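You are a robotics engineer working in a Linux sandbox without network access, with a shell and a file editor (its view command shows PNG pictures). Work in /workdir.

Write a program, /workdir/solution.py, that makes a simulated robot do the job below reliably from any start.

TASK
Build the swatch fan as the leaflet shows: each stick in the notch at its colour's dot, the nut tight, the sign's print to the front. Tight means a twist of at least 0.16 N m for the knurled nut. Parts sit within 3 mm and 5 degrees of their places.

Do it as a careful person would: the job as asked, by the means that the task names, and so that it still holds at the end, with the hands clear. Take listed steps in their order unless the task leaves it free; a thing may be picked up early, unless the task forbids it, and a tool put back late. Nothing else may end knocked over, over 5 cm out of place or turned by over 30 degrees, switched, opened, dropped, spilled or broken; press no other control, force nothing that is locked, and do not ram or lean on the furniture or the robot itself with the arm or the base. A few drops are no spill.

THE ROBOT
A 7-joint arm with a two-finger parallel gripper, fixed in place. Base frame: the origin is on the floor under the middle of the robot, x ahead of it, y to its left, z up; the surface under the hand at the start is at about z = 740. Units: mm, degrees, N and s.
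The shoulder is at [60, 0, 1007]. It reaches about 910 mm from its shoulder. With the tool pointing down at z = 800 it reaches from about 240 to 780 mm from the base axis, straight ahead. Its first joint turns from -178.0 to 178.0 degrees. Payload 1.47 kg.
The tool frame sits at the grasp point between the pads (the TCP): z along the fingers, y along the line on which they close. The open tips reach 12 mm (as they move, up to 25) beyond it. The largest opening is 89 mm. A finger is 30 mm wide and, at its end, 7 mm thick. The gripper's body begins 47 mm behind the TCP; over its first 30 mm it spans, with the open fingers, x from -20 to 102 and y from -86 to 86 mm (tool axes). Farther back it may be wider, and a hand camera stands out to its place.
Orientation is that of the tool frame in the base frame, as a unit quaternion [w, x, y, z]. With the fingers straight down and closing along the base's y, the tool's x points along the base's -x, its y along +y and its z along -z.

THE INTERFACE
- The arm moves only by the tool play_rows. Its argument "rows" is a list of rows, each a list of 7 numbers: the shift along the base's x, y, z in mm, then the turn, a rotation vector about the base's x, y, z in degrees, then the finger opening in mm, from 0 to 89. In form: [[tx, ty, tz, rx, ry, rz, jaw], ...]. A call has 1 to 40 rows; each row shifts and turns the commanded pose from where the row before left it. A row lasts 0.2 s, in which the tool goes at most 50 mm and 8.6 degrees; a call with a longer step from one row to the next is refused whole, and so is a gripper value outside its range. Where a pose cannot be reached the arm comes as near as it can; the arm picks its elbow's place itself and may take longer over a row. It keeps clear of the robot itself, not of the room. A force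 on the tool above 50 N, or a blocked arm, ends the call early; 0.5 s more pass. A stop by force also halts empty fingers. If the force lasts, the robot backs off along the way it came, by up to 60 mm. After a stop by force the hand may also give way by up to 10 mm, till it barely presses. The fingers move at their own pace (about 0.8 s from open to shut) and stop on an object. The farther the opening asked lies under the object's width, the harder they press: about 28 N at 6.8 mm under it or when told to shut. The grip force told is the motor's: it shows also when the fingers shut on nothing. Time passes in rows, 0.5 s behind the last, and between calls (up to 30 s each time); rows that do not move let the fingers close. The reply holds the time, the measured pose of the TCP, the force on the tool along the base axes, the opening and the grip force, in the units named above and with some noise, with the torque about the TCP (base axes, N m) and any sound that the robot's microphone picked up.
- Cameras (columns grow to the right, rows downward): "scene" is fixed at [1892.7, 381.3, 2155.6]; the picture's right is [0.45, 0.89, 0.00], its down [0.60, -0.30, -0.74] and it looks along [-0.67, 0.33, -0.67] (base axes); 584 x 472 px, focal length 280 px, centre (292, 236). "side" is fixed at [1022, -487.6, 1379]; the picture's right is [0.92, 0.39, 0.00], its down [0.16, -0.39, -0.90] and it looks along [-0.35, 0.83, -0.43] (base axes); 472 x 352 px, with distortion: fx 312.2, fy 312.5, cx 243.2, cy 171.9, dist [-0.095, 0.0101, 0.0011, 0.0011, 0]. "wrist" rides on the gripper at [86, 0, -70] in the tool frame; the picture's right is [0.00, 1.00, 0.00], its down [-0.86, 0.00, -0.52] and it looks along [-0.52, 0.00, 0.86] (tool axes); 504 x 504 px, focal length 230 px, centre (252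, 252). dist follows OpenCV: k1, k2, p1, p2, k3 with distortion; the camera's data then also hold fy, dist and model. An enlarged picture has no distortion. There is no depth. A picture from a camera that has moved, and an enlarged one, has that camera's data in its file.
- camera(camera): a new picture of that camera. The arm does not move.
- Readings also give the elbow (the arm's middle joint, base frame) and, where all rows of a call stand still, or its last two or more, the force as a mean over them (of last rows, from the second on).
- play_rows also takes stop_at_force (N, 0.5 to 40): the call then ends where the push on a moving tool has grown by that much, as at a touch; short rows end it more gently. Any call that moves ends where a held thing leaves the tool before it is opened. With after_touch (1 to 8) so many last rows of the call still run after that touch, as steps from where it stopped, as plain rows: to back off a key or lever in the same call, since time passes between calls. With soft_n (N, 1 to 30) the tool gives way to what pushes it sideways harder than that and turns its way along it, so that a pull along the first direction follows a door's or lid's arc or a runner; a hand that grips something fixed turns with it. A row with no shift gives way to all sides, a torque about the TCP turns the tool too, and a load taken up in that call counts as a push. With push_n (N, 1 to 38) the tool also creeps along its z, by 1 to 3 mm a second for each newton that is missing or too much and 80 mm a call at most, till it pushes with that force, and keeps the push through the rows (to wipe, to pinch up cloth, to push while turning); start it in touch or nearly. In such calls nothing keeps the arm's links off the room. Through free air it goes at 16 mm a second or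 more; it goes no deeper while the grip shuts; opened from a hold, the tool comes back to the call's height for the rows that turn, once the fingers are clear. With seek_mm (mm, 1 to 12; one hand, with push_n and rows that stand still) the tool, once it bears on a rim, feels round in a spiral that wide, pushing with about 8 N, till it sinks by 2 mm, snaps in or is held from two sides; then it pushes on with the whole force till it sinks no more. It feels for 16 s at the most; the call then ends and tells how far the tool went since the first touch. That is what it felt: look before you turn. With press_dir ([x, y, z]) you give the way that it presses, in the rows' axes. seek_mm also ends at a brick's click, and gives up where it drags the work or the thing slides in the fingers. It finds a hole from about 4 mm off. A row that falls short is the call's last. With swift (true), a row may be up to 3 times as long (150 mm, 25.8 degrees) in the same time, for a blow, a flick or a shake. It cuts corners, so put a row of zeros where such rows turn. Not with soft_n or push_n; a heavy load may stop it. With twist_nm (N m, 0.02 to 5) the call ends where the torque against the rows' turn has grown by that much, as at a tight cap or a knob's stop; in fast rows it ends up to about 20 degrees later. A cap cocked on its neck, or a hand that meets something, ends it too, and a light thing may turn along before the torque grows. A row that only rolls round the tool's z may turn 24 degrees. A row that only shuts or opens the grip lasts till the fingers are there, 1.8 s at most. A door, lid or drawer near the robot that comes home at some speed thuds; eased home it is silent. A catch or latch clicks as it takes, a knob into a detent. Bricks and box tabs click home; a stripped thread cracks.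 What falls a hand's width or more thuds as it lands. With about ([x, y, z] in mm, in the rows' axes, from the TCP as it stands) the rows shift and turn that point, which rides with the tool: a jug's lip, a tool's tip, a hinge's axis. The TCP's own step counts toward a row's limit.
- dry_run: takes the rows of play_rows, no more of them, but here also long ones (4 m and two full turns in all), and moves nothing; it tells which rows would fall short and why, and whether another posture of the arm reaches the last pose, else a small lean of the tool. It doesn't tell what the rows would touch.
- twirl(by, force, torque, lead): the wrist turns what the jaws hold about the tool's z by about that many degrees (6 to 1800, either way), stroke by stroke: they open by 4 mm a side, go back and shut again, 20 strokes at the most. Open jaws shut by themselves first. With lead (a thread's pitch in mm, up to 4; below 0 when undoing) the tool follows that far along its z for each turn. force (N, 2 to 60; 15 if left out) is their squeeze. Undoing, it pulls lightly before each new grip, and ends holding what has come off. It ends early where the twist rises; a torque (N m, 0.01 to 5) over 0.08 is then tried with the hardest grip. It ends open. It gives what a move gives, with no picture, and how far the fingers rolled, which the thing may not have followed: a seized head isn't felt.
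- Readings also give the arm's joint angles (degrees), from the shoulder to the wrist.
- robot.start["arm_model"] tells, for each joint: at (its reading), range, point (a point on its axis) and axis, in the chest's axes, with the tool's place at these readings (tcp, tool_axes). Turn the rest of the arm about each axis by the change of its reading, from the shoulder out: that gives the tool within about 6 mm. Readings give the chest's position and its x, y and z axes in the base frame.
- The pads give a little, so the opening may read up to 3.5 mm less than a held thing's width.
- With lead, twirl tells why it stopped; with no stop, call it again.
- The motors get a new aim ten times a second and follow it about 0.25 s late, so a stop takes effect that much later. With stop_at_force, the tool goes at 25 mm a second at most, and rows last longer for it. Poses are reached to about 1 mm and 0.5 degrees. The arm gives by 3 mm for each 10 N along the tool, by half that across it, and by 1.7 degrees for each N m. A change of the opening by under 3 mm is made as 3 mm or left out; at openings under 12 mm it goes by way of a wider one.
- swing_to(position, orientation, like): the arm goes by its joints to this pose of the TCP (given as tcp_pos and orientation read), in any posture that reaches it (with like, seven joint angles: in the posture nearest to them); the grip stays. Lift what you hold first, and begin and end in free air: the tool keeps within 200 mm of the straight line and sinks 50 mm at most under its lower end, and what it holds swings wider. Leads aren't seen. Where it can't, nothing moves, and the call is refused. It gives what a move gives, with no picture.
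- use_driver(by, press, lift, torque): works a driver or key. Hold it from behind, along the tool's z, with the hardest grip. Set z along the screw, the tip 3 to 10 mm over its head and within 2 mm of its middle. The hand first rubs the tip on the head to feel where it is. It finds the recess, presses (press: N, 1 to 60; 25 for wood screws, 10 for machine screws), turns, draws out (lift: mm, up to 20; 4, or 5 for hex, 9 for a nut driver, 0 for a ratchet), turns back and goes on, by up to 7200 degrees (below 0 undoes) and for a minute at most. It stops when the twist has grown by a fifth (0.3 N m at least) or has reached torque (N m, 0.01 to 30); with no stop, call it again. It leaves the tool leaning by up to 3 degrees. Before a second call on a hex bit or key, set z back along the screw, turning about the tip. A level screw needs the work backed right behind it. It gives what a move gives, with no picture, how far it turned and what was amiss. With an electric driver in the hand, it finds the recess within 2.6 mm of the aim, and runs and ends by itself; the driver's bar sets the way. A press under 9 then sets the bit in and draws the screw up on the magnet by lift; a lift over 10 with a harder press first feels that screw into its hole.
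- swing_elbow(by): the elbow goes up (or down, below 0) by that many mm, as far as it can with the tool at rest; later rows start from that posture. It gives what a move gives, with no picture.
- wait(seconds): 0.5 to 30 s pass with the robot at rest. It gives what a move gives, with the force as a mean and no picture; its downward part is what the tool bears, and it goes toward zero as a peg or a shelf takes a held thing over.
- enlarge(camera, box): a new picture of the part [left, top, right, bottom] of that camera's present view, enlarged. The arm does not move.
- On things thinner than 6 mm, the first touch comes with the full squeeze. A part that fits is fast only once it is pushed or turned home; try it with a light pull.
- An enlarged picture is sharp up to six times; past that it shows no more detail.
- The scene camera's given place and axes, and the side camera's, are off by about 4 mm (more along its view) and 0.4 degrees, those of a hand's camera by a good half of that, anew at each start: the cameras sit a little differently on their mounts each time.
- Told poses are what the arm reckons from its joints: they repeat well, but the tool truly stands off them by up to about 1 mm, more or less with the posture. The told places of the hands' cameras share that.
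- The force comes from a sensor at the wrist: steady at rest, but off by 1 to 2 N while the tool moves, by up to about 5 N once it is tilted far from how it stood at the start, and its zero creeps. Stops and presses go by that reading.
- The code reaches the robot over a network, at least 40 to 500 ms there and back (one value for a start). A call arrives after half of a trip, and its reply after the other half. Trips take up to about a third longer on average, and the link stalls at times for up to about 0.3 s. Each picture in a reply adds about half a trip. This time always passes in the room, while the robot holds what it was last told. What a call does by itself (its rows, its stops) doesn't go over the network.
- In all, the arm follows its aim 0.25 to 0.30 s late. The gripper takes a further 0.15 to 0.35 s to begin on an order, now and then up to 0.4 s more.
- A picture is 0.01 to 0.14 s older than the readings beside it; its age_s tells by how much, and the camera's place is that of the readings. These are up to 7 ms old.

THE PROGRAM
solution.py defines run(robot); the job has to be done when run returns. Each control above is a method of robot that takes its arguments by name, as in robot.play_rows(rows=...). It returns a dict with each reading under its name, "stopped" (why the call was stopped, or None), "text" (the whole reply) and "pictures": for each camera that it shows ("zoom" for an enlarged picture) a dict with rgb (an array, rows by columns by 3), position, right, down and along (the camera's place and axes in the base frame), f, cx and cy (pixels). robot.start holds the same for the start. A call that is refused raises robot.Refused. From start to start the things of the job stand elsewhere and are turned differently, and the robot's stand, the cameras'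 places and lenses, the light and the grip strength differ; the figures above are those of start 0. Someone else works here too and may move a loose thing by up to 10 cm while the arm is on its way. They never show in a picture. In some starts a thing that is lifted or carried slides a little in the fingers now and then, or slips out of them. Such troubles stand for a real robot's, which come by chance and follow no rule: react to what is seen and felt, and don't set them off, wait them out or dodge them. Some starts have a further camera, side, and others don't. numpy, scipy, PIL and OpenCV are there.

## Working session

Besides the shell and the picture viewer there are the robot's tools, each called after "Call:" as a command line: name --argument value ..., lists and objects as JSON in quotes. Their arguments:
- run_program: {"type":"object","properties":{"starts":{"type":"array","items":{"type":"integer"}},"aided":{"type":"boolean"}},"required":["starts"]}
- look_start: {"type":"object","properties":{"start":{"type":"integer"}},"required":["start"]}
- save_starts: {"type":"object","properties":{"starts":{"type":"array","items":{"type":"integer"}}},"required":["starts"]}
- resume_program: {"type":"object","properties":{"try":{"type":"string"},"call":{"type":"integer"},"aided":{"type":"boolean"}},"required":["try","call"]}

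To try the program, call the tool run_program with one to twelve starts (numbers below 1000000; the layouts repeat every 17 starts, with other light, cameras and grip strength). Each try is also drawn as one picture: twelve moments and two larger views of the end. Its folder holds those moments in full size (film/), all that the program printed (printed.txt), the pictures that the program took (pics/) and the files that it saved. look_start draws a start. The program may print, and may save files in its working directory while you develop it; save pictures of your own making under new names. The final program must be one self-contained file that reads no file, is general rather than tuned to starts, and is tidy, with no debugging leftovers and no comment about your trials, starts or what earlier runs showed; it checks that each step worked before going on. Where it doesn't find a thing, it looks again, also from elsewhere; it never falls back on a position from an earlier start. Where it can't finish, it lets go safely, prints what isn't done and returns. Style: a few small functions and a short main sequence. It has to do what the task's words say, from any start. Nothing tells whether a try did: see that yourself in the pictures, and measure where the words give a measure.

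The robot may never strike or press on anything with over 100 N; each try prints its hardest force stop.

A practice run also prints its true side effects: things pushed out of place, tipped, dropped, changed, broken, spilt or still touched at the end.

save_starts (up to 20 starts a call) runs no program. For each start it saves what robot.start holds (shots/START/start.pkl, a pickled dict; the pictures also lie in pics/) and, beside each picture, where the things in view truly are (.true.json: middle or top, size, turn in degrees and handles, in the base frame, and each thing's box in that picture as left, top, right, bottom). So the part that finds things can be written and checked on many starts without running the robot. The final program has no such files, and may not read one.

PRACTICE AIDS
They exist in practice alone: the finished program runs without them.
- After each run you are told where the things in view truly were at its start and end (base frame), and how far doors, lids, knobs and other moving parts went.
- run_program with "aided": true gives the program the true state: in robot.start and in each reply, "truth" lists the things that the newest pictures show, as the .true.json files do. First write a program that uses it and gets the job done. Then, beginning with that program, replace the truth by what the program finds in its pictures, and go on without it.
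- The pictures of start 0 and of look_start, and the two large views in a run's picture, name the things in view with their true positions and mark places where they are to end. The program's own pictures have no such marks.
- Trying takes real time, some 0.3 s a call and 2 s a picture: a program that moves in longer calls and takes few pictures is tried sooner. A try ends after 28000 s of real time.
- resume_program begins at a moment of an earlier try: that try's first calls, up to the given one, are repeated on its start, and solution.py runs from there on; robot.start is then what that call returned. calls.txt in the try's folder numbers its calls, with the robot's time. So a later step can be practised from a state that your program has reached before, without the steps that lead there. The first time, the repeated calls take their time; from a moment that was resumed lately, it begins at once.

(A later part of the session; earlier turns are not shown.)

```bash
cd /workdir && sed -n 1,480p solution.py
```

```text
"""Builds the swatch fan as its leaflet shows: collar, twelve sticks, cover disc, washer, nut, sign.

Things are found by laying models of their edges over the hand camera's pictures. Lengths are in mm,
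angles in degrees, and poses are 4 x 4 matrices in the robot's base frame.
"""
from collections import defaultdict, namedtuple
from functools import lru_cache
from itertools import product

import cv2
import numpy as np
from scipy.ndimage import maximum_filter
from scipy.optimize import least_squares
from scipy.spatial.distance import cdist
from scipy.spatial.transform import Rotation

TABLE = 740.0                       # height of the table, till the camera has measured it
TIP = 25.2                          # the nearly shut fingertips reach this far beyond the TCP
PLATE = 14.0                        # the stand's plate above the table; the next heights count from the plate
POST, SEAT, SLOT_RIM = 80.0, 12.0, 10.0
SLOT_Y = -59.9
COLOURS = "white beige yellow orange red pink purple blue teal green brown black".split()
TWIST = 0.25                        # N m on the nut; 0.16 counts as tight


class Trouble(Exception):
    """A step did not work; the message says how."""


# ------------------------------------------------------------------ poses

def frame(position=(0, 0, 0), turn=(0, 0, 0)):
    """The pose at a position, turned by a rotation vector."""
    pose = np.eye(4)
    pose[:3, :3] = cv2.Rodrigues(np.radians(np.array(turn, float)))[0]
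    pose[:3, 3] = position
    return pose


def level(position, yaw=0.0):
    return frame(position, (0, 0, yaw))


def shifted(pose, x=0.0, y=0.0, z=0.0):
    return frame((x, y, z)) @ pose


def carry(pose, points):
    return np.asarray(points, float) @ pose[:3, :3].T + pose[:3, 3]


def turn_between(start, end):
    return Rotation.from_matrix(end[:3, :3] @ start[:3, :3].T).as_rotvec(degrees=True)


def bearing(vector):
    return np.degrees(np.arctan2(vector[1], vector[0]))


def apart(one, other):
    """The level distance between two points."""
    return np.linalg.norm(one[:2] - other[:2])


def slant(pose):
    """How far the pose's z axis is from the vertical, up or down."""
    return np.degrees(np.arccos(min(1.0, abs(pose[2, 2]))))


def askew(pose):
    return slant(pose) > 7


def hand_at(position, yaw, lean=0.0):
    """The tool pointing down, its camera looking along yaw; a lean raises the camera's side."""
    return level(position, yaw) @ frame(turn=(0, 180 + lean, 0))


# ------------------------------------------------------------------ arm

class Arm:
    """Moves the tool: by rows close to things, by the joints from place to place."""

    def __init__(self, robot):
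        self.robot, self.reading, self.jaw = robot, robot.start, 89.0
        model = robot.start["arm_model"]
        chest = frame(robot.start["chest position"])
        chest[:3, :3] = np.array(robot.start["chest axes"]).T
        self.zero, self.limits = np.array(model["at"]), np.array(model["range"])
        self.pivots, self.axes = carry(chest, model["point"]), np.array(model["axis"]) @ chest[:3, :3].T
        self.home = chest @ frame(model["tcp"])
        self.home[:3, :3] = Rotation.from_matrix(chest[:3, :3] @ np.array(model["tool_axes"]).T).as_matrix()
        self.shoulder = self.pivots[0]

    @property
    def pose(self):
        pose = frame(self.reading["tcp_pos"])
        pose[:3, :3] = Rotation.from_quat(np.roll(self.reading["orientation"], -1)).as_matrix()
        return pose

    @property
    def joints(self):
        return np.array(self.reading["joint angles"])

    def outward(self, pose):
        return bearing(pose[:3, 3] - self.shoulder)

    def forward(self, joints):
        pose = self.home
        for pivot, axis, angle in zip(self.pivots[::-1], self.axes[::-1], (joints - self.zero)[::-1]):
            step = frame(turn=axis * angle)
            step[:3, 3] = pivot - step[:3, :3] @ pivot
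            pose = step @ pose
        return pose

    def solve(self, goal, seed, pull, margin=8, yaw_weight=1.0):
        """Joints for a pose, each drawn toward the seed by its pull, and what is left of the error."""
        def error(joints):
            pose = self.forward(joints)
            turn = turn_between(goal, pose) if yaw_weight else 57 * (pose[:3, 2] - goal[:3, 2])
            return np.r_[pose[:3, 3] - goal[:3, 3], 4 * turn, np.multiply(pull, joints - seed)]
        low, high = self.limits[:, 0] + margin, self.limits[:, 1] - margin
        low[3] = max(low[3], 38)
        fit = least_squares(error, np.clip(seed, low + 1, high - 1), bounds=(low, high), xtol=1e-5, max_nfev=60)
        return fit.x, np.linalg.norm(fit.fun[:6])

    def posture(self, goal):
        """Joints for a pose with the elbow as high as the last joint's range allows, or None."""
        outward = self.outward(goal)
        roll = (outward - bearing(goal[:3, 1]) + 90) % 360 - 180
        options = []
        for swivel in (0,) if abs(roll) < 150 else (0, 40, -40, 80, -80):
            last = np.clip(roll, -155, 155) if swivel == 0 else 155 * np.sign(swivel)
            seed = np.array([outward + swivel, 20, -swivel, 110, 0, 50, last])
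            joints, miss = self.solve(goal, seed, (0, 0, 0.002, 0, 0.01, 0, 0), margin=(5, 5, 8, 5, 8, 5, 16))
            if miss < 0.5:
                options.append((abs(joints[4]) + 0.1 * abs(joints - self.joints).sum(), joints))
        return min(options, key=lambda option: option[0])[1] if options else None

    def reaches(self, *goals):
        return all(self.posture(goal) is not None for goal in goals)

    def waypoints(self, start, end, depth=4):
        """Postures between which the joints can run evenly with the tool near the straight line."""
        first, last = self.forward(start), self.forward(end)
        for share in (0.5, 0.25, 0.75):
            pose, wanted = self.forward(start + share * (end - start)), first + share * (last - first)
            off = pose[:3, 3] - wanted[:3, 3]
            if depth and (np.linalg.norm(off) > 40 or off[2] < -5 or np.linalg.norm(pose[:3, 2] - wanted[:3, 2]) > 0.1):
                middle = self.solve((first + last) / 2, (start + end) / 2, 0.02, margin=2, yaw_weight=0)[0]
                return self.waypoints(start, middle, depth - 1) + self.waypoints(middle, end, depth - 1)
        return [end]

    def swing(self, goal, exactly=True):
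        """Goes to a pose through free air; high above the table the arm may pick its own way."""
        end = self.posture(goal)
        if end is None:
            raise Trouble("it is out of reach")
        high = min(goal[2, 3], self.pose[2, 3]) > TABLE + 240
        for joints in [end] if high else self.waypoints(self.joints, end):
            pose = goal if joints is end else self.forward(joints)
            try:
                self.reading = self.robot.swing_to(
                    position=pose[:3, 3].tolist(), like=joints.tolist(),
                    orientation=np.roll(Rotation.from_matrix(pose[:3, :3]).as_quat(), 1).tolist())
            except self.robot.Refused:
                self.move(pose)
            if self.reading["stopped"]:
                raise Trouble(self.reading["stopped"])
        if exactly and (np.linalg.norm(self.pose[:3, 3] - goal[:3, 3]) > 5 or np.linalg.norm(turn_between(self.pose, goal)) > 3):
            raise Trouble("the arm did not get there")

    def move(self, goal, pace=30.0, touch=None, **options):
        """Goes straight to a pose at pace mm a row; False if a touch of that many newtons ends the way."""
        shift, turn = goal[:3, 3] - self.pose[:3, 3], turn_between(self.pose, goal)
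        count = int(np.clip(np.ceil(max(np.linalg.norm(shift) / pace, np.linalg.norm(turn) / 8)), 1, 40))
        rows = [[*(shift / count).tolist(), *(turn / count).tolist(), self.jaw]] * count
        self.reading = self.robot.play_rows(rows=rows, **options, **({"stop_at_force": touch} if touch else {}))
        return not self.reading["stopped"]

    def ease_to(self, goal, tries=2):
        """Goes gently down to a pose, again where a touch ends the way, and tells by how much it stays above."""
        for _ in range(tries):
            if self.move(goal, pace=1.6, touch=3) or self.pose[2, 3] < goal[2, 3] + 1.2:
                break
        return self.pose[2, 3] - goal[2, 3]

    def feel(self, pose, span):
        """Goes down to a light touch within span mm of a pose, and tells how far above the pose that is."""
        self.move(shifted(pose, z=span), pace=5, touch=3)
        for _ in range(3):
            if not self.move(shifted(pose, z=-span), pace=0.6, touch=2.5) and self.reading["force"][2] > 0.3:
                break
        return self.pose[2, 3] - pose[2, 3] + 0.4

    def rise(self, z):
        if z > self.pose[2, 3] + 1:
            self.move(shifted(self.pose, z=z - self.pose[2, 3]))

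    def grip(self, jaw):
        """Opens or shuts the fingers, and tells how far apart they end."""
        self.jaw = float(jaw)
        self.reading = self.robot.play_rows(rows=[[0, 0, 0, 0, 0, 0, self.jaw]] * 2)
        return self.reading["grip_width"]
# ------------------------------------------------------------------ shapes
# A shape is a table of points on a thing's edges, in the thing's own frame. A row holds the point, the
# edge's direction, the normals of the two faces that meet there, and the point's weight. A point with
# twice the same normal lies on a round flank, and counts only where the sight grazes that.

def arc(radius, centre=(0, 0), start=0, end=360, count=40):
    """Points of an outline, anticlockwise, with its direction; two radii give an ellipse."""
    angles = np.radians(start + (end - start) * (np.arange(count) + 0.5) / count)
    return np.c_[np.c_[np.cos(angles), np.sin(angles)] * radius + centre, np.c_[-np.sin(angles), np.cos(angles)] * radius]


def line(start, end, count):
    way = np.subtract(end, start)
    return np.c_[start + np.outer((np.arange(count) + 0.5) / count, way), np.tile(way, (count, 1))]


def sides(length, width, y=0.0):
    x, half = length / 2 - 0.4, width / 2
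    return np.vstack([line((-x, y - half), (x, y - half), 24), line((x, y + half), (-x, y + half), 24)])


def ends(length, width, y=0.0):
    x, half, count = length / 2, width / 2 - 0.4, 5 + int(width / 6)
    return np.vstack([line((x, y - half), (x, y + half), count), line((-x, y + half), (-x, y - half), count)])


def rim(outline, z=0.0, weight=1.0, lower=False, hole=False):
    """The upper or lower edge of an upright wall along an outline."""
    way = outline[:, 2:] / np.linalg.norm(outline[:, 2:], axis=1, keepdims=True)
    zero, outward = np.zeros(len(way)), way[:, ::-1] * ((-1, 1) if hole else (1, -1))
    return np.c_[outline[:, :2], zero + z, way, zero, outward, zero, zero, zero, zero + (-1 if lower else 1), zero + weight / len(way)]


def wall(outline, height, weight=1.0, hole=False):
    return np.vstack([rim(outline, 0, weight, hole=hole), rim(outline, -height, weight / 2, True, hole)])


def ring_shape(radius, bore, height):
    flanks = np.vstack([rim(arc(radius, count=56), -height * share, height / 8) for share in (0.2, 0.4, 0.6, 0.8)])
    flanks[:, 3:6], flanks[:, 9:12] = (0, 0, 1), flanks[:, 6:9]
    return np.vstack([wall(arc(radius, count=56), height), wall(arc(bore, count=32), height, hole=True), flanks])


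def stick_shape(length):
    """A stick from its eye up to that length; x runs from the hole toward the tip."""
    shank = np.vstack([line((9, -5), (min(length, 98), -5), 24), line((min(length, 98), 5), (9, 5), 24)])
    parts = [wall(arc(9, start=38, end=322, count=48), 4), wall(arc(3.5, count=32), 4, hole=True), wall(shank, 4, length / 70)]
    tip = np.vstack([line((109, -8.6), (122, -8.6), 8), arc((13, 8.3), (124.5, 0), -90, 90, 24), line((122, 8.6), (109, 8.6), 8)])
    return np.vstack(parts + [rim(tip, -1)] * (length > 100))


def sign_shape(length, height):
    """The sign as it stands in a slot."""
    heights = np.linspace(-2, 12 - height, 8)
    corners = [[length / 2 * x, 2 * y, z, 0, 0, 1, x, 0, 0, 0, y, 0, height / 1360] for x in (-1, 1) for y in (-1, 1) for z in heights]
    return np.vstack([wall(sides(length, 4), height, 0.83), wall(ends(length, 4), height, 0.57), corners])


def notch_angle(number):
    return 170 - number * 160 / 11


def dot_place(number):
    return carry(level((0, 0, 0), notch_angle(number)), (69, 0, 0))


def front_outlines():
    """The plate's front, its flanks, and the sides and ends of the sign's slot; the post is the origin, and y runs to the fan's middle."""
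    flanks = np.vstack([line((-111.2, -5), (-111.2, -60), 12), line((111.2, -60), (111.2, -5), 12)])
    return line((-100, -73.3), (100, -73.3), 36), flanks, sides(91.5, 5.3, SLOT_Y), ends(91.5, 5.3, SLOT_Y)


def stand_shape():
    dots = [rim(arc(radius, dot_place(number)[:2], count=14), weight=0.15) for number in range(12) for radius in (6.45, 7.2)]
    return np.vstack(dots + [rim(np.vstack(front_outlines()[:2]), weight=0.6), rim(np.vstack(front_outlines()[2:]), SLOT_RIM, hole=True)])


def front_shape():
    """The part of the stand that the fan leaves in sight."""
    front, flanks, slot_sides, slot_ends = front_outlines()
    return np.vstack([rim(front), rim(flanks, weight=1.5), rim(slot_sides, SLOT_RIM, hole=True), rim(slot_ends, SLOT_RIM, 0.5, hole=True)])


def visible(shape, pose, eye):
    """The rows of a shape that face a camera at eye, without a bore's far end where its wall hides that."""
    sight = carry(np.linalg.inv(pose), eye) - shape[:, :3]
    sight /= np.linalg.norm(sight, axis=1, keepdims=True)
    by_wall, by_face = (sight * shape[:, 6:9]).sum(1), (sight * shape[:, 9:12]).sum(1)
    radius = np.linalg.norm(shape[:, :2], axis=1)
    bore = np.isclose((shape[:, :2] * shape[:, 6:8]).sum(1), -radius) & (by_face < 0)
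    way_out = shape[:, :2] + sight[:, :2] * np.ptp(shape[:, 2]) / np.maximum(abs(sight[:, 2:]), 1e-6)
    facing = np.where(by_wall == by_face, abs(by_wall) < 0.05, np.maximum(by_wall, by_face) > 0.08)
    return shape[facing & ~(bore & (np.linalg.norm(way_out, axis=1) > radius - 0.2))]


# ------------------------------------------------------------------ pictures

class View:
    """An undistorted picture, the part of it that is clear of the gripper, and the camera's place."""

    def __init__(self, rgb, focal, centre, told, mount, clear):
        self.rgb, self.focal, self.centre, self.told, self.mount, self.clear = rgb, focal, centre, told, mount, clear

    @property
    def pose(self):
        """The camera's place, set right by the error of its mount."""
        return self.told @ frame(self.mount[:3], self.mount[3:]) if self.mount.any() else self.told

    def pixels(self, points, pose=None):
        pose = self.pose if pose is None else pose
        local = (points - pose[:3, 3]) @ pose[:3, :3]
        return local[..., :2] / np.maximum(local[..., 2:], 1) * self.focal + self.centre

    def on_plane(self, pixels, z):
        pose, flat = self.pose, (np.asarray(pixels, float) - self.centre) / self.focal
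        rays = flat @ pose[:3, :2].T + pose[:3, 2]
        return pose[:3, 3] + rays * (z - pose[2, 3]) / np.minimum(rays[..., 2:], -0.05)

    def scale(self, point):
        """Pixels to the mm at a point."""
        return self.focal / max((point - self.pose[:3, 3]) @ self.pose[:3, 2], 1)

    def from_above(self, z, step):
        """The picture as a camera at the same place would see it straight down, at step mm a pixel on the plane z."""
        eye, (rows, columns) = self.pose[:3, 3], self.clear.shape
        corners = self.on_plane([(0, 0), (columns, 0), (0, rows), (columns, rows)], z)
        (left, near), (right, far) = np.clip([corners.min(0), corners.max(0)], eye - 450, eye + 450)[:, :2]
        x, y = np.meshgrid(np.arange(left, right + step, step), np.arange(far, near - step, -step))
        pixels = self.pixels(np.dstack([x, y, np.full_like(x, z)]))
        smooth = cv2.GaussianBlur(np.float32(self.rgb), (0, 0), max(0.3, 0.4 * step * self.scale(corners.mean(0))))
        clear = cv2.erode(sample(self.clear, pixels), np.ones((5, 5)))
        clear[0, 0] = 1
        return View(sample(smooth, pixels, cv2.BORDER_REPLICATE), (eye[2] - z) / step, np.array([eye[0] - left, far - eye[1]]) / step,
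                    frame(eye, (180, 0, 0)), np.zeros(6), clear)

    def outline(self, rows, poses):
        """Where the rows of a shape fall in the picture, and the unit normals of the edges there."""
        points = rows[:, :3] @ np.swapaxes(poses[..., :3, :3], -1, -2) + poses[..., None, :3, 3]
        pixels = self.pixels(points)
        way = self.pixels(points + 0.1 * rows[:, 3:6] @ np.swapaxes(poses[..., :3, :3], -1, -2)) - pixels
        return pixels, way[..., ::-1] * (1, -1) / (np.linalg.norm(way, axis=-1, keepdims=True) + 1e-9)

    def agreement(self, rows, poses):
        """How well the picture's edges run along the rows of a shape, for each of some poses."""
        pixels, normals = self.outline(rows, poses)
        return (sample(edges_in(self).lines, pixels) * doubled(normals)).sum(2) @ rows[:, 12] / rows[:, 12].sum()

    def colour(self, points, percent=50):
        return np.percentile(sample(self.rgb, self.pixels(points)[None])[0], percent, axis=0)

    def busy(self, points):
        """The share of some points that lie on edges."""
        return np.linalg.norm(sample(edges_in(self).lines, self.pixels(points)[None]), axis=2).mean()

    def shows(self, points):
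        return sample(self.clear, self.pixels(np.reshape(points, (1, -1, 3)))).all()


Edges = namedtuple("Edges", "power lines grain")        # lines: the power scaled to at most 1; grain: that of the noise


@lru_cache(maxsize=8)
def edges_in(view):
    """The slopes of a picture at doubled angles, which makes light-dark the same as dark-light."""
    smooth = cv2.GaussianBlur(np.float32(view.rgb), (0, 0), 0.9)
    square = ((cv2.Sobel(smooth, cv2.CV_32F, 1, 0) + 1j * cv2.Sobel(smooth, cv2.CV_32F, 0, 1)) ** 2).sum(2)
    power, grain = np.float32(np.dstack([square.real, square.imag])), 8 * np.median(abs(square[view.clear > 0])) + 60
    return Edges(power, power * np.float32(view.clear / (abs(square) + grain))[..., None], grain)


def sample(image, pixels, border=cv2.BORDER_CONSTANT):
    return cv2.remap(image, np.clip(pixels, -99, 9999).astype(np.float32), None, cv2.INTER_LINEAR, borderMode=border)


def doubled(normals):
    return np.stack([normals[..., 0] ** 2 - normals[..., 1] ** 2, 2 * normals[..., 0] * normals[..., 1]], -1)


def hand_boxes(jaw):
    """The room that the gripper takes, as lowest and highest corners in the tool frame."""
    half = jaw / 2
    finger = [((-12, half, 10), (12, half + 8, TIP)), ((-16, half, -5), (16, half + 14, 10)),
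              ((-18, half, -15), (18, half + 22, -5)), ((-20, half, -47), (20, half + 44, -15))]
    mirrored = [((low[0], -high[1], low[2]), (high[0], -low[1], high[2])) for low, high in finger]
    return np.array(finger + mirrored + [((-25, -86, -200), (110, 86, -47))], float)


def view_of(picture, hand, jaw, mount):
    """A view of the hand camera in which the gripper is masked out."""
    told = frame(picture["position"])
    told[:3, :3] = Rotation.from_matrix(np.array([picture["right"], picture["down"], picture["along"]]).T).as_matrix()
    focal, centre = picture["f"], np.array([picture["cx"], picture["cy"]]) - 0.5
    clear = np.zeros(picture["rgb"].shape[:2], np.uint8)
    clear[2:int(np.clip(centre[1] + 0.64 * focal, 3, len(clear) - 2)), 2:-2] = 1
    for box in hand_boxes(jaw)[:-1]:
        corners = carry(np.linalg.inv(told @ frame(mount[:3], mount[3:])) @ hand, list(product(*(box + [[-1], [1]]).T)))
        cv2.fillConvexPoly(clear, cv2.convexHull((corners[:, :2] / corners[:, 2:] * focal + centre).astype(np.int32)), 0)
    clear[0, 0] = 1
    return View(np.ascontiguousarray(picture["rgb"], np.uint8), focal, centre, told, mount, clear)


# ------------------------------------------------------------------ matching

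def matches(above, shape, rests, count):
    """The places at which a shape, lying in one of the rest poses, agrees best with a view from above: score, place, pose."""
    best, which = np.zeros(above.clear.shape, np.float32), np.zeros(above.clear.shape, int)
    anchors = [carry(rest, np.average(shape[:, :3], 0, shape[:, 12])) for rest in rests]
    border, block = 60, 110 if np.ptp(shape[:, 2]) else 999       # a tall shape looks different from block to block
    lines = cv2.copyMakeBorder(edges_in(above).lines, *[border] * 4, cv2.BORDER_CONSTANT)
    for top, left in product(range(0, best.shape[0], block), range(0, best.shape[1], block)):
        area = np.s_[top:top + block, left:left + block]
        rows, columns = best[area].shape
        middle = np.array([left + columns // 2, top + rows // 2])
        for index, (rest, anchor) in enumerate(zip(rests, anchors) if above.clear[area].sum() > 20 else ()):
            pose = shifted(rest, *(above.on_plane(middle, anchor[2]) - anchor))
            sight = above.told[:3, 3] - pose[:3, 3]
            if sight @ pose[:3, 2] < -0.1 * np.linalg.norm(sight):
                continue
            edges = visible(shape, pose, above.told[:3, 3])
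            pixels, normals = above.outline(edges, pose)
            offsets = np.clip(np.rint(pixels - middle), -border, border).astype(int)
            (x, y), (width, height) = offsets.min(0), np.ptp(offsets, axis=0) + 1
            stamp = np.zeros((height, width, 2), np.float32)
            np.add.at(stamp, (offsets[:, 1] - y, offsets[:, 0] - x), doubled(normals) * edges[:, 12:] / edges[:, 12].sum())
            window = lines[top + border + y:, left + border + x:][:rows + height - 1, :columns + width - 1]
            score = cv2.matchTemplate(np.ascontiguousarray(window), stamp, cv2.TM_CCORR)
            which[area][score > best[area]] = index
            best[area] = np.maximum(best[area], score)
    peaks = zip(*np.nonzero((best == maximum_filter(best, 11)) & (best > 0.3)))
    for peak in sorted(peaks, key=lambda peak: -best[peak])[:count]:
        rest, anchor = rests[which[peak]], anchors[which[peak]]
        place = above.on_plane(peak[::-1], anchor[2])
        yield best[peak], place, shifted(rest, *(place - anchor))


def best_turn(above, shape, pose, pivot, spins, pitches=(0,)):
    """The pose spun about its z and pitched about its y so that the shape agrees best with a view, and how well."""
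    axes = shifted(pose, *(pivot - pose[:3, 3]))
    turns = np.array([frame(turn=(0, 0, spin)) for spin in spins])[:, None] @ [frame(turn=(0, pitch, 0)) for pitch in pitches]
    poses = axes @ turns.reshape(-1, 4, 4) @ np.linalg.inv(axes) @ pose
    scores = above.agreement(shape[shape[:, 11] > 0], poses)
    return poses[scores.argmax()], scores.max()


def trace(view, shape, pose, reach):
    """For each edge point in sight: its row, the picture's likeliest edge near it, the normal and the edge's strength."""
    edges = visible(shape, pose, view.pose[:3, 3])
    pixels, normals = view.outline(edges, pose)
    seen = sample(view.clear, pixels[None])[0] > 0
    seen[0] = True
    edges, pixels, normals = edges[seen], pixels[seen], normals[seen]
    span = max(reach * view.scale(pose[:3, 3]), 1.5)
    steps = np.arange(-np.ceil(span) - 1, np.ceil(span) + 1.1, 0.5)
    power = (sample(edges_in(view).power, pixels[:, None] + steps[:, None] * normals[:, None]) * doubled(normals)[:, None]).sum(2).clip(0)
    crest = (power[:, 2:-2] > power[:, 1:-3]) & (power[:, 2:-2] >= power[:, 3:-1])
    strength = crest * power[:, 2:-2] / (power[:, 2:-2] + edges_in(view).grain)
    each, pick = np.arange(len(edges)), (strength * np.exp(-(steps[2:-2] / span) ** 2)).argmax(1)
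    before, peak, after = (np.sqrt(power[each, pick + shift]) for shift in (0, 2, 4))
    offsets = steps[pick + 2] + np.clip((after - before) / np.maximum(4 * peak - 2 * before - 2 * after, 1e-6), -0.5, 0.5)
    return edges, pixels + offsets[:, None] * normals, normals, strength[each, pick]


def fit(views, shape, pose, slack, reach=2.0, mount_slack=(0,) * 6):
    """Lays a shape over its edges in some views, and gives its pose and the share of its edges that are there.

    slack tells how far each shift and turn in the thing's frame may be off; mount_slack does so for the camera's mount.
    """
    slack, mount = np.r_[slack, mount_slack].astype(float), views[0].mount.copy()
    free = np.flatnonzero(slack)

    def unpack(shares):
        change = np.zeros(12)
        change[free] = shares * slack[free]
        return pose @ frame(change[:3], change[3:6]), mount + change[6:]

    def misses(shares):
```

View /workdir/runs/036_start116/film.png

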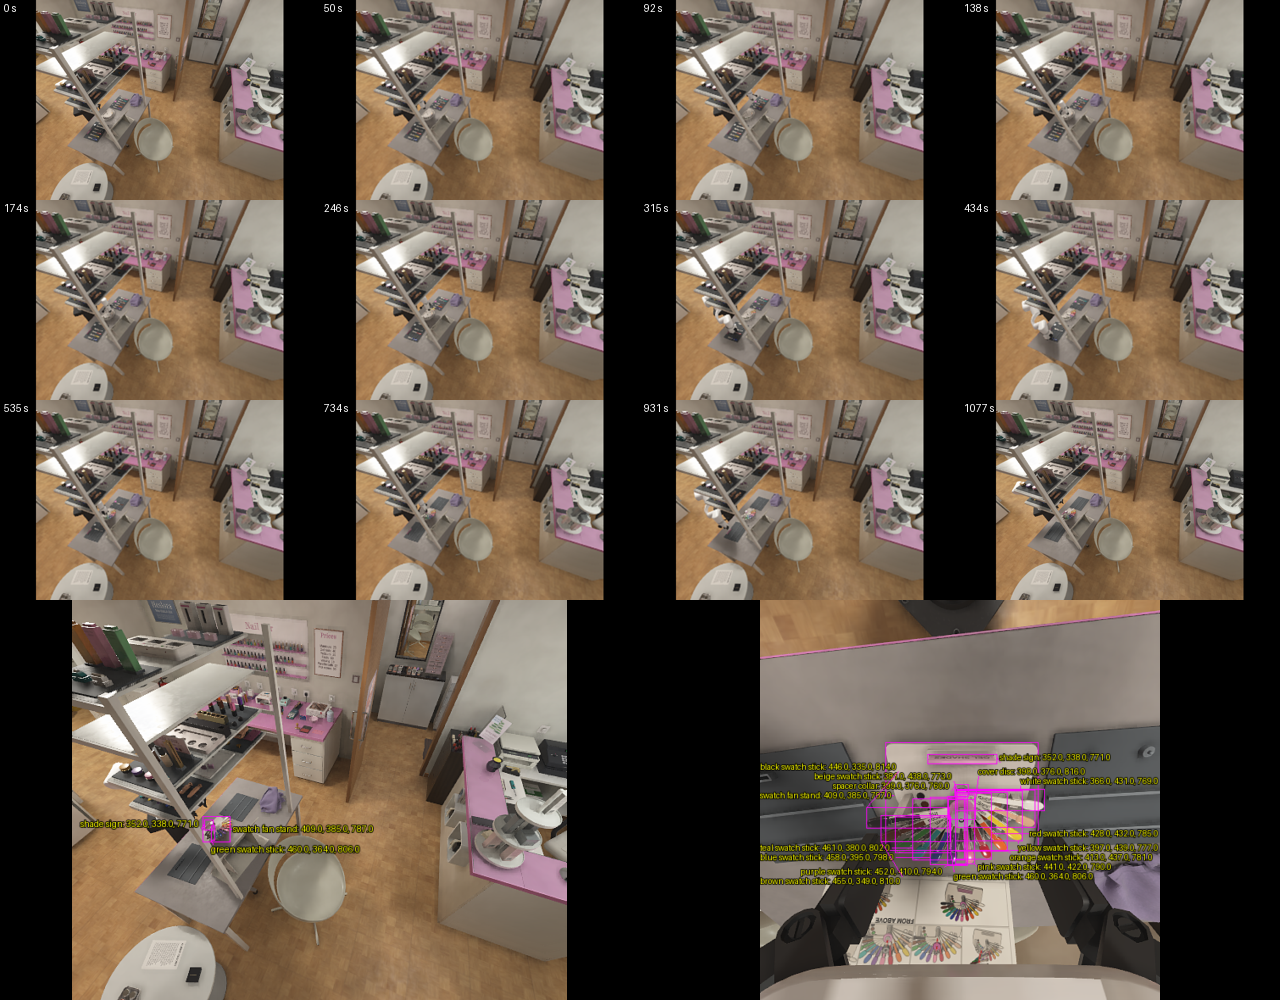

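```bash
cd /workdir && sed -n 480,950p solution.py
```

```text
    def misses(shares):
        thing, camera = unpack(shares)
        return np.concatenate([((view.pixels(carry(thing, edges[:, :3]), view.told @ frame(camera[:3], camera[3:])) - spots) * normals).sum(1)
                               for view, (edges, spots, normals, _) in zip(views, traces)])

    shares = np.zeros(len(free))
    for span in np.geomspace(reach, 0.25, 5):
        traces = [trace(view, shape, unpack(shares)[0], span) for view in views]
        scales = np.concatenate([np.full(len(found[0]), view.scale(pose[:3, 3])) for view, found in zip(views, traces)])
        weights, strengths = np.concatenate([found[0][:, 12] for found in traces]), np.concatenate([found[3] for found in traces])
        miss = misses(shares)
        slopes = np.array([misses(shares + 1e-3 * unit) - miss for unit in np.eye(len(free))]).T * 1e3
        step = np.zeros(len(free))
        for _ in range(5):
            trust = 10 * weights * strengths ** 2 / (0.3 + 0.04 * scales) ** 2 / (1 + ((miss + slopes @ step) / (0.3 + span * scales / 3)) ** 2) ** 2
            step = -np.linalg.solve(slopes.T * trust @ slopes + np.eye(len(free)), slopes.T * trust @ miss + shares)
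        shares += step
        views[0].mount[:] = unpack(shares)[1]
    there = strengths * (abs(misses(shares)) < 0.8 + 0.12 * scales)
    expected = sum(visible(shape, pose, view.pose[:3, 3])[:, 12].sum() for view in views)
    return unpack(shares)[0], weights @ there / max(weights.sum(), 0.7 * expected)


# ------------------------------------------------------------------ things
# shape: all its edges; mark: those that are looked for first; top: the likely height of its origin above the
# table; size: how far it reaches from its middle; width and height: what the fingers take; bite: how far
# below its top their tips go.

class Kind(namedtuple("Kind", "name shape mark top middle size width height bite")):
    def __eq__(self, other):
        return self is other


def ring_kind(name, radius, bore, height, top, bite, boss=0):
    shape = ring_shape(radius, bore, height - boss)
    return Kind(name, shape, shape, top, (0, 0, -height / 2), radius + 4, 2 * radius, height, bite)


def sign_kind(name, shape, top, width, height, bite):
    return Kind(name, shape, shape[shape[:, 2] == 0], top, (0, 0, -height / 2), 55, width, height, bite)


COLLAR = ring_kind("collar", 11, 3.5, 12, top=16, bite=6)
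DISC = ring_kind("cover disc", 18, 3.5, 5, top=21, bite=6)
WASHER = ring_kind("washer", 9, 3.4, 1.8, top=21, bite=6)
NUT = ring_kind("nut", 12.9, 3.2, 14, top=21, bite=10, boss=4)
RINGS, ROLLERS = (COLLAR, DISC, WASHER, NUT), (COLLAR, NUT)
STICK = Kind("stick", stick_shape(136), rim(np.vstack([arc(9), arc(3.5)])), 20.8, (63, 0, 0), 78, 10, 4, 5.5)
SIGN = sign_kind("sign", sign_shape(90, 34), top=42, width=4, height=34, bite=15)
ON_END = sign_kind("sign on its end", sign_shape(34, 90), top=98, width=4, height=90, bite=35)
FALLEN = sign_kind("fallen sign", np.vstack([wall(sides(90, 34), 4), wall(ends(90, 34), 4)]), top=12, width=34, height=4, bite=5)
UPSIDE_DOWN = SIGN._replace(name="sign upside down")
STANDING, SIGNS = (SIGN, UPSIDE_DOWN, ON_END), (SIGN, UPSIDE_DOWN, ON_END, FALLEN)
STAND = Kind("stand", stand_shape(), rim(arc(7, dot_place(5)[:2])), PLATE, (0, 0, 0), 125, 0, 0, 0)
FRONT = STAND._replace(shape=front_shape(), mark=STAND.shape[STAND.shape[:, 2] == SLOT_RIM])


def slack_of(kind, strewn):
    """How far a first guess at a thing's pose may be off: its shifts and turns."""
    tilt = 3 if kind in STANDING else 10 if strewn or kind is FALLEN else 1
    return 4, 4, 2 if kind in STANDING else 4 if strewn else 10, tilt, tilt, 0 if kind in RINGS else 4


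def guesses(view, kind, z, strewn):
    """Poses in which a thing with its top near the height z may be what a view shows."""
    above, oblong = view.from_above(z, 1.0), kind in SIGNS
    rests = [level((0, 0, z), yaw) for yaw in (np.arange(0, 180, 2.5) if oblong or kind is FRONT else (0,))]
    for score, place, pose in matches(above, kind.mark, rests, 25 if kind in (STICK, STAND) else 12):
        if kind not in RINGS:
            pose, score = best_turn(above, kind.shape, pose, place, np.arange(-2, 2.1, 0.5) if oblong else np.arange(360))
        if strewn and kind is STICK and score > 0.2:
            pose, score = best_turn(above, kind.shape, pose, place, np.arange(-15, 16), np.arange(-32, 33, 4))
        if score > 0.3:
            yield pose


def find_rolled(view, kind, z):
    """What may be a collar or nut that lies aslant or on its side: grey, with streaks of light along its flank, on quiet ground."""
    above, rims = view.from_above(z, 1.0), kind.shape.copy()
    rims[np.linalg.norm(rims[:, :2], axis=1) < 5, 12] *= 0.4
    streaks = rims[rims[:, 5] == 1] * np.r_[np.ones(9), 0, 0, 0, 1 / 3]
    rests = [level((0, 0, z), yaw) @ frame(turn=(0, tilt, 0)) for tilt in (25, 45, 67, 90) for yaw in range(0, 360, 20)]
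    for score, place, guess in matches(above, np.vstack([rims, streaks]), rests, 60):
        colour = view.colour(circle_on(frame(place), 5))
        doubt = 0.4 * above.busy(circle_on(frame(place), kind.size + 13)) + max(np.ptp(colour) / (colour.mean() + 1) - 0.08, 0)
        if score - doubt > 0.28:
            pose, share = fit([view], kind.shape, guess, slack_of(kind, True))
            seen = [visible(rows, pose, view.pose[:3, 3]) for rows in (rims, streaks)]
            yield pose, (share + sum(above.agreement(rows, pose[None])[0] for rows in seen if len(rows))) / 3 + 0.22 - doubt


def find(view, kind, table, strewn=False):
    """What in a view may be a thing of that kind, as shares of edges and poses; a strewn one may lie askew and at any height."""
    others = (kind.top - 8, kind.top + 6) if kind in STANDING else (13, 42, 70) if kind in ROLLERS else (5, 22, 40, 57, 72)
    tops, slack = others if strewn else (kind.top,), slack_of(kind, strewn)
    found = [fit([view], kind.shape, guess, slack) for top in tops for guess in guesses(view, kind, table + top, strewn)]
    if kind is STAND and found:             # one dot passes for the next, and the height is only roughly known
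        best = max(found, key=lambda result: result[1])[0]
        sight = view.pose[:3, 3] - best[:3, 3]
        starts = [shifted(best, *(sight * (table + PLATE + rise - best[2, 3]) / sight[2])) for rise in range(-12, 13, 3)]
        found += [fit([view], kind.shape, start @ level((0, 0, 0), notch_angle(0) - notch_angle(dots)), slack)
                  for start in starts for dots in range(-2, 3)]
    if kind in RINGS:
        found = [(pose, share - 0.5 * view.busy(circle_on(pose, kind.width / 4 + 1.7))) for pose, share in found]
    if kind in ROLLERS and strewn:
        found += [result for top in tops for result in find_rolled(view, kind, table + top)]
    return [(share, pose) for pose, share in found if kind not in SIGNS or pinkness(view, kind, pose) > 0.06]


def pinkness(view, kind, pose):
    red, green, blue = np.float32(sample(view.rgb, view.pixels(carry(pose, kind.mark[:, :3] * (0.8, 0.6, 0)))[None])[0].T)
    return np.percentile((red + blue - 2 * green) / (red + blue + 40), 70)


def circle_on(pose, radius):
    return carry(pose, np.c_[arc(radius)[:, :2], np.zeros(40)])


def tint(view, pose, spots, white):
    """The colour at some spots of a thing, glare left out, as logarithms of its share of the white at others."""
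    return np.log((view.colour(carry(pose, spots), 30) + 10) / (view.colour(carry(pose, white)) + 10))


def dot_tint(views, stand, number):
    dot = dot_place(number)
    spots, white = dot + list(product((-3, 0, 3), (-3, 0, 3), (0,))), np.outer((0.8, 0.82, 0.84), dot)
    seen = [tint(view, stand, spots, white) for view in views if view.shows(carry(stand, spots))]
    if not seen:
        raise Trouble("a dot of the stand is hidden")
    return np.median(seen, axis=0)


def notch_for(view, stick, tints):
    """The number of the dot that has a stick's colour, or None where that is not to be seen."""
    paint = list(product(range(62, 98, 3), (-1.5, 1.5), (0,))) + list(product(range(108, 131, 3), (-3, 0, 3), (2,)))
    white = list(product(range(6, 22, 2), (-2, 2), (0,)))
    if not view.shows(carry(stick, paint + white)):
        return None
    gaps = tints - tint(view, stick, paint, white)
    return int(np.linalg.norm(gaps - 0.7 * gaps.mean(1, keepdims=True), axis=1).argmin())


# ------------------------------------------------------------------ looking

Sighting = namedtuple("Sighting", "kind share pose view notch")


class Bench:
    """The arm, its camera, and what that has seen on the table."""

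    def __init__(self, robot):
        self.robot, self.arm = robot, Arm(robot)
        self.mount, self.table, self.stand, self.tints = np.zeros(6), TABLE, None, None
        self.lens = robot.start["pictures"]["wrist"]
        self.camera = np.linalg.inv(self.arm.pose) @ view_of(self.lens, self.arm.pose, 89, self.mount).told
        self.views, self.sightings, self.sweeps = [], {}, 0
        self.misses, self.emptied = defaultdict(list), []       # places, each with the number of views taken till then
        self.held, self.holder, self.free_places, self.fanned = None, None, [], 0
        self.begin_step()

    def begin_step(self):
        """Forgets what was noted about the last part: its place, the grips that failed, and the views from before it was lifted."""
        self.last_place, self.set_down, self.shunned, self.outdated = None, [], [], 0

    @property
    def travel(self):
        """The TCP's height at which the fingers, and what they hold, pass over the post."""
        return self.table + PLATE + POST + TIP + 16

    def picture(self, middle, side):
        """An enlarged square of the hand camera's view."""
        whole = np.array(self.lens["rgb"].shape[1::-1])
        side = np.clip(side, whole.min() / 6, whole.min())
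        corner = np.clip(middle - side / 2, 0, whole - side)
        reply = self.robot.enlarge(camera="wrist", box=[int(edge) for edge in (*corner, *(corner.astype(int) + int(side)))])
        return view_of(reply["pictures"]["zoom"], self.arm.pose, max(self.arm.reading["grip_width"], 0), self.mount)

    def look(self, place, size):
        """A picture of what lies within size mm of a place."""
        local = carry(np.linalg.inv(self.arm.pose @ self.camera), circle_on(frame(place), size))
        pixels = local[:, :2] / np.maximum(local[:, 2:], 1) * self.lens["f"] + (self.lens["cx"], self.lens["cy"])
        pixels = np.clip(pixels, 0, self.lens["rgb"].shape[1::-1])
        return self.picture((pixels.min(0) + pixels.max(0)) / 2, np.ptp(pixels, axis=0).max())

    def rise_to_look(self, height):
        self.arm.rise(self.table + height)
        if not self.held:
            self.arm.grip(0)

    def sweep(self):
        """Takes pictures of all the table within reach, from other places each time."""
        self.rise_to_look(300)
        side, leans = 0.6 * self.lens["rgb"].shape[1], (-3, 31)
        for heading in ((-40, 0, 40, 80), (100, 60, 20, -20, -60), (-50, -10, 30, 70))[self.sweeps % 3]:
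            place = carry(level(self.arm.shoulder, heading), (430 - 40 * (self.sweeps % 3), 0, 0))
            for lean in leans:
                self.arm.swing(hand_at((*place[:2], self.table + 300), heading + 180, lean), exactly=False)
                self.views += [self.picture(np.array([column, 0]), side) for column in (0, 2 * side)]
            leans = leans[::-1]
        self.sweeps += 1

    def look_over(self, place, sides=(0,)):
        """Takes pictures of the surroundings of a place from high up: from above it, or aslant from its sides."""
        self.rise_to_look(175)
        heading = bearing(place - self.arm.shoulder)
        for side in sides:
            reach = np.clip(apart(place, self.arm.shoulder) - 80 - 100 * abs(side), 220 + 90 * abs(side), 560)
            spot = carry(level(self.arm.shoulder, heading), (reach, 140 * side, 0))
            self.arm.swing(hand_at((*spot[:2], self.table + 250), heading + 180, 10 + 21 * abs(side)), exactly=False)
            self.views.append(self.look((*place[:2], self.table + 15), 190))

    def spot(self, view, kind, strewn=False):
        """The things of a kind that lie loose in a view, best first."""
        found = [Sighting(kind, share, pose, view, notch_for(view, pose, self.tints) if kind is STICK else None)
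                 for share, pose in find(view, kind, self.table, strewn) if share > 0.3 and self.lies_loose(view, kind, pose)]
        return sorted(found, key=lambda sighting: -sighting.share)

    def lies_loose(self, view, kind, pose):
        """Whether a thing at that pose lies on the table or the stand, and is not one that is already built in."""
        if kind is STAND:
            return True
        post, local, middle = self.stand[:3, 3], np.linalg.inv(self.stand) @ pose, carry(pose, kind.middle)
        threaded = apart(view.on_plane(view.pixels(pose[:3, 3]), post[2] + SEAT + 4 * self.fanned), post) < 8
        notched = any(abs(bearing(local[:3, 0]) - notch_angle(number)) < 5 for number in range(self.fanned))
        highest = 90 if apart(middle, post) < 150 else max(36, kind.top)
        return (kind.height / 2 - 8 < middle[2] - self.table < highest and np.linalg.norm(middle[:2]) > 240
                and not (threaded and (notched or kind is not STICK)))

    def worth(self, sighting):
        """A sighting's share: less where closer looks found nothing or a stick's eye may be meant, none if it is out of date."""
        kind, share, pose, view, notch = sighting
        missed, emptied = ([count for place, count in notes if apart(place, pose[:3, 3]) < 15]
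                           for notes in (self.misses[kind.name, notch], self.emptied))
        if max(missed + emptied, default=0) > self.views.index(view):
            return 0
        eye = kind in RINGS and any(stick.share > 0.6 and apart(stick.pose[:3, 3], pose[:3, 3]) < 15 for stick in self.sighted(STICK))
        return share - 0.15 * len(missed) - 0.25 * eye - 0.03 * askew(pose)

    def sighted(self, kind, strewn=False, first=0):
        """The sightings of a kind in the views so far."""
        for view in self.views[first:]:
            if (view, kind.name, strewn) not in self.sightings:
                self.sightings[view, kind.name, strewn] = self.spot(view, kind, strewn)
            yield from self.sightings[view, kind.name, strewn]

    def likeliest(self, kinds, notch=None):
        """The best sighting of a thing, as one of some kinds, since it was last lifted, or None."""
        options = [(0.45, None)] + [(self.worth(sighting), sighting) for sighting in self.set_down]
        for strewn in (False,) if STAND in kinds else (False, True):
            if max(worth for worth, _ in options) < (0.7 if kinds[0] in ROLLERS else 0.58):
                options += [(self.worth(sighting), sighting) for kind in kinds
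                            for sighting in self.sighted(kind, strewn, self.outdated) if sighting.notch == notch]
        return max(options, key=lambda option: option[0])[1]

    def note_miss(self, sighting):
        self.misses[sighting.kind.name, sighting.notch].append((sighting.pose[:3, 3], len(self.views)))


# ------------------------------------------------------------------ the stand

def over_post(bench, stand, roll, height):
    return hand_at((*stand[:2, 3], bench.travel + height), bench.arm.outward(stand) + 180 + roll)


def upright(pose):
    return level(pose[:3, 3], bearing(pose[:3, 0]))


def find_stand(bench):
    """Finds the stand in the overviews, and makes sure of it from close above."""
    for _ in range(6):
        sighting = bench.likeliest([STAND])
        if sighting is None:
            bench.sweep()
            continue
        bench.arm.swing(over_post(bench, sighting.pose, 0, 70))
        found = bench.spot(bench.look(sighting.pose[:3, 3], 150), STAND)
        if found and found[0].share > 0.55:
            return upright(found[0].pose)
        bench.note_miss(sighting)
        bench.look_over(sighting.pose[:3, 3])
    raise Trouble("the stand is not to be found")


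def feel_post(bench):
    """How much higher the post's top is than it seems, from a light touch with one fingertip."""
    arm = bench.arm
    error = arm.feel(hand_at(carry(bench.stand, (0, 0, POST + TIP)), bearing(arm.pose[:3, 1]) - 90) @ frame((0, 4.5, 0)), 9)
    arm.rise(bench.travel)
    if abs(error) > 7.5:
        raise Trouble("the fingers do not feel its post")
    return error


def measure_stand(bench):
    """Looks at the stand from four sides and feels for its post, which also sets the camera's mount right."""
    bench.mount[:] = 0
    bench.stand, views, poses = find_stand(bench), [], []
    bench.last_place = bench.stand[:3, 3]
    for roll, height in ((-135, 50), (-45, 15), (45, 50), (135, 15)):
        bench.arm.swing(over_post(bench, bench.stand, roll, height))
        views.append(bench.look(bench.stand[:3, 3], 105))
        found = bench.spot(views[-1], STAND)
        if not found or found[0].share < 0.45 or apart(found[0].pose[:3, 3], bench.stand[:3, 3]) > 20:
            bench.emptied.append((bench.stand[:3, 3], len(bench.views)))
            raise Trouble("it is no longer where it was seen")
        poses.append(found[0].pose)
    middle = np.mean([pose[:3, 3] for pose in poses], axis=0)
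    bench.mount[:3] += np.mean([(middle - pose[:3, 3]) @ view.told[:3, :3] for view, pose in zip(views, poses)], axis=0)
    mount_slack = (3, 3, 3, 0.3, 0.3, 0.3)
    bench.stand, share = fit(views, STAND.shape, level(middle, bearing(poses[-1][:3, 0])), (3, 3, 2, 0, 0, 1), 2.0, mount_slack)
    if share < 0.5:
        raise Trouble("the views of it do not agree")
    error = feel_post(bench)
    bench.mount[:3] += error * views[0].told[2, :3]
    bench.stand, share = fit(views, STAND.shape, shifted(bench.stand, z=error), (1, 1, 0, 0, 0, 1), 1.0, mount_slack)
    bench.table = bench.stand[2, 3] - PLATE
    bench.tints = np.array([dot_tint(views, bench.stand, number) for number in range(12)])


def fit_stand(bench, middle):
    """Measures the stand again from where the hand is, so that the arm's own errors drop out; False if it has moved."""
    view, slack = bench.look(carry(bench.stand, middle), 95), (1.5, 1.5, 0, 0, 0, 1)
    fits = [fit([view], STAND.shape, bench.stand @ frame((x, y, 0)), slack, 1.5) for x, y in product((0, -2.5, 2.5, -5, 5), repeat=2)]
    pose, _ = max(fits, key=lambda result: result[1] - 0.01 * apart(result[0][:3, 3], bench.stand[:3, 3]))
    pose, share = fit([view], STAND.shape, pose, slack, 1.5)
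    if share < 0.45 - 0.017 * bench.fanned:
        return False
    before, bench.stand = bench.stand, pose
    return apart(pose[:3, 3], before[:3, 3]) < 2.2


def follow_stand(bench):
    """Looks for the stand's front round its last place, and takes note if it has been moved."""
    for side in (0, -1, 1):
        bench.look_over(carry(bench.stand, (0, -30, 0)), (side,))
        view = bench.views[-1]
        fits = [fit([view], FRONT.shape, guess, (3, 3, 0, 0, 0, 2)) for guess in (bench.stand, *guesses(view, FRONT, bench.stand[2, 3], False))]
        pose, share = max(fits, key=lambda result: result[1])
        if share > 0.72:
            if apart(pose[:3, 3], bench.stand[:3, 3]) > 3 or abs(turn_between(bench.stand, pose)[2]) > 2:
                bench.stand = pose
                bench.arm.swing(over_post(bench, pose, 0, 70))
                fit_stand(bench, (0, -10, 0))
            return


def obstacles(bench):
    """Points on the stand: its post, plate, slot and notches, and what is built in."""
    points = [(0, 0, z) for z in range(10, int(POST) + 1, 10)] + [(x, y, -3) for x in (-110, -55, 0, 55, 110) for y in (-72, 0)]
    points += [(x, SLOT_Y + y, SLOT_RIM - 3) for x in range(-50, 51, 10) for y in (-7, 7)]
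    for number in range(12):
        seat = level((0, 0, SEAT + 4 * number), notch_angle(number))
        points += list(carry(seat, list(product((81, 95), (-8, 8), np.arange(6, -seat[2, 3], -10)))))
        if number < bench.fanned:
            points += list(carry(seat, list(product(range(-8, 137, 12), (-5, 5), (0,)))))
    for kind, z in ((COLLAR, 6), (DISC, 62), (NUT, POST)) if bench.fanned == 12 else ():
        points += list(circle_on(frame((0, 0, z)), kind.width / 2)[::5])
    return carry(bench.stand, points)


def blocked(points, hand, jaw):
    """How many of some points the gripper would come near."""
    local, boxes = carry(np.linalg.inv(hand), points)[:, None], hand_boxes(jaw)
    return int(((local > boxes[:, 0] - 2) & (local < boxes[:, 1] + 2)).all(2).any(1).sum())


# ------------------------------------------------------------------ taking things

Held = namedtuple("Held", "kind grip source plain")     # grip: its pose in the tool frame; plain: fit to be mounted
FLIP = frame((0, 0, -4), (180, 0, 0))                   # turns a stick over where it lies
ON_TIP = frame((136, 0, -2), (0, 70, 0)) @ frame((-136, 0, 2))     # stands it on its tip, about to fall back face up
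RAILS = list(product((20, 24, 28, 96, 100), (-14, 14), (-9,)))      # points inside the rails that it is laid out on
BESIDE = frame((0, 15, -1))                             # stands the sign next to its holder
SIGN_RESTS = {                                          # where it is set down, from the holder: if it can be, a quarter turn nearer to upright
    FALLEN.name: [level((0, 0, 11), 90) @ frame(turn=(0, pitch, 0)) @ frame((0, 0, 2)) for pitch in (90, -90)] + [frame((0, 0, -18))],
    UPSIDE_DOWN.name: [frame((17, 0, 11), (0, 90, 0)), frame((-17, 0, 11), (0, -90, 0)), BESIDE],
    ON_END.name: [BESIDE @ frame((-45, 0, -17), (0, -90, 0)), frame((0, 0, 56))],
    SIGN.name: [BESIDE]}


def opening(kind):
    return kind.width + (24 if kind is ON_END else 7 if kind is FALLEN else 12)


def hover(bench, hand, extra=0.0):
    """The pose back along the fingers from which the hand may travel."""
    return hand @ frame((0, 0, (bench.travel + extra - hand[2, 3]) / hand[2, 2]))


def grasps(kind, pose, table):
    """The ways to take a thing: the hand's pose, its lean, what speaks against it, and whether the thing can be mounted so."""
    def hand(along, turn, lean):
        tips = hand_at((along, 0, 3 * np.sin(np.radians(lean)) - kind.bite), turn, lean)
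        return (face if askew(face) else upright(face)) @ tips @ frame((0, 0, -TIP))

    tipped, flipped = kind in RINGS and slant(pose) > 25, kind is STICK and pose[2, 2] < 0
    face = pose @ FLIP if flipped else pose
    if tipped:
        face = level(carry(pose, kind.middle) + (0, 0, kind.bite - 4), bearing(-pose[:3, 2]))
    if flipped and not askew(pose):
        yield hand(76, 180, 55), 55, 0, False           # held aslant, a thing can be turned end over end
    if kind in (FALLEN, UPSIDE_DOWN) and pose[2, 3] > table + 20 and not askew(pose):
        yield from ((hand(along, turn, 45), 45, 0, False) for along, turn in ((10, 0), (-10, 180)))
    if kind is ON_END:
        yield hand(8, 180, -45), -45, 0, False
    turns = range(0, 360, 15) if kind in RINGS and not tipped else (0,) if tipped and slant(pose) < 80 else (0, 180)
    alongs = (52, 40, 64, 76, 28, 88) if kind is STICK else (0, 22, -22, 40, -40) if kind is FALLEN else (0,)
    for (rank, along), turn, lean in product(enumerate(alongs), turns, (0, 12, 24, 34, 45)):
        plain = kind is SIGN or not (lean or tipped or flipped or kind in SIGNS or (kind is STICK and (turn or rank > 1)))
        yield hand(along, turn, lean), lean, lean / 8 + rank / 3 + (not plain), plain


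def grasp_for(bench, sighting):
    """The best pose of the hand that takes a thing, and whether it can be mounted from there."""
    arm, kind, pose, options = bench.arm, sighting.kind, sighting.pose, []
    racked = kind is STICK and on_rails(bench, pose)
    solid = np.vstack([obstacles(bench)] + [carry(pose, RAILS)] * int(racked))
    above, far = sighting.view.from_above(carry(pose, kind.middle)[2], 1.0), apart(pose[:3, 3], arm.shoulder) > 520
    sides = np.arange(2, 17, 2) + kind.width / 2
    fingertips, corners = list(product(range(-14, 15, 2), np.r_[sides, -sides], (TIP,))), ((0, 15, TIP), (0, -15, TIP), (100, 0, -47))
    for hand, lean, cost, plain in grasps(kind, pose, bench.table):
        roll, hits = (bearing(hand[:3, 1]) - 90 - arm.outward(pose)) % 360 - 180, blocked(solid, hand, opening(kind))
        cost += abs(roll) / 900 + 0.5 * far * (not lean) * max(0, np.cos(np.radians(roll))) + 3 * (hits > 0) + hits / 10
        cost += sum((cdist(carry(hand, corners), carry(other, corners)) < 11).sum() for other in bench.shunned)
        if kind not in STANDING and not racked:
            cost += (8 if kind is FALLEN else 3) * above.busy(carry(hand, fingertips))
        options.append((cost, hand, plain))
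    for _, hand, plain in sorted(options, key=lambda option: option[0]):
        if arm.reaches(hand, hover(bench, hand)):
            return hand, plain
    return None, False


def other_sides(bench, guess):
    """Poses of the hand for further looks: at both faces of a standing sign, else a quarter turn nearer the wrist's middle."""
    if guess.kind in STANDING:
        return [hand_at((*guess.pose[:2, 3], bench.travel + 15), bearing(guess.pose[:3, 0]) + side) for side in (90, -90)]
    return [bench.arm.pose @ frame(turn=(0, 0, -90 if bench.arm.joints[6] > 0 else 90))]


def ink(view, pose, spots):
    """The share of some spots of a thing that are printed dark."""
    points = carry(pose, list(spots))
    return np.mean(sample(view.rgb, view.pixels(points)[None])[0].sum(1) < 0.62 * view.colour(points, 80).sum())


def labelled(view, stick):
    return ink(view, stick, product(np.arange(22, 59, 0.5), np.arange(-3, 3.1, 0.5), (0,))) > 0.02


def print_on(views, sign, xs, zs, faces=(-2, 2)):
    """How much ink some views show on a patch of a standing sign's faces."""
    shown = [2 * np.sign(carry(np.linalg.inv(sign), view.pose[:3, 3])[1]) for view in views]
    return sum(ink(view, sign, product(xs, (y,), zs)) for view, y in zip(views, shown) if y in faces)


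def read_sign(views, kind, pose):
    """A standing sign's kind, and its pose with the print toward -y or, on its end, with x toward the top edge, which the print is near."""
    ways, text = (pose, pose @ level((0, 0, 0), 180)), range(-36, 37)
    if kind is ON_END:
        return kind, max(ways, key=lambda way: print_on(views, way, range(3, 9), range(-75, -10)))
    high, low = (print_on(views, pose, text, band) for band in (range(-15, -9), range(-21, -18)))
    return SIGN if high >= low else UPSIDE_DOWN, max(ways, key=lambda way: print_on(views, way, text, range(-21, -9), (-2,)))


def on_rails(bench, stick):
    return -2 < stick[2, 3] - bench.table - STICK.top < 5 and slant(stick) < 2 and apart(stick[:3, 3], bench.stand[:3, 3]) > 115


def beyond_doubt(bench, sighting):
```

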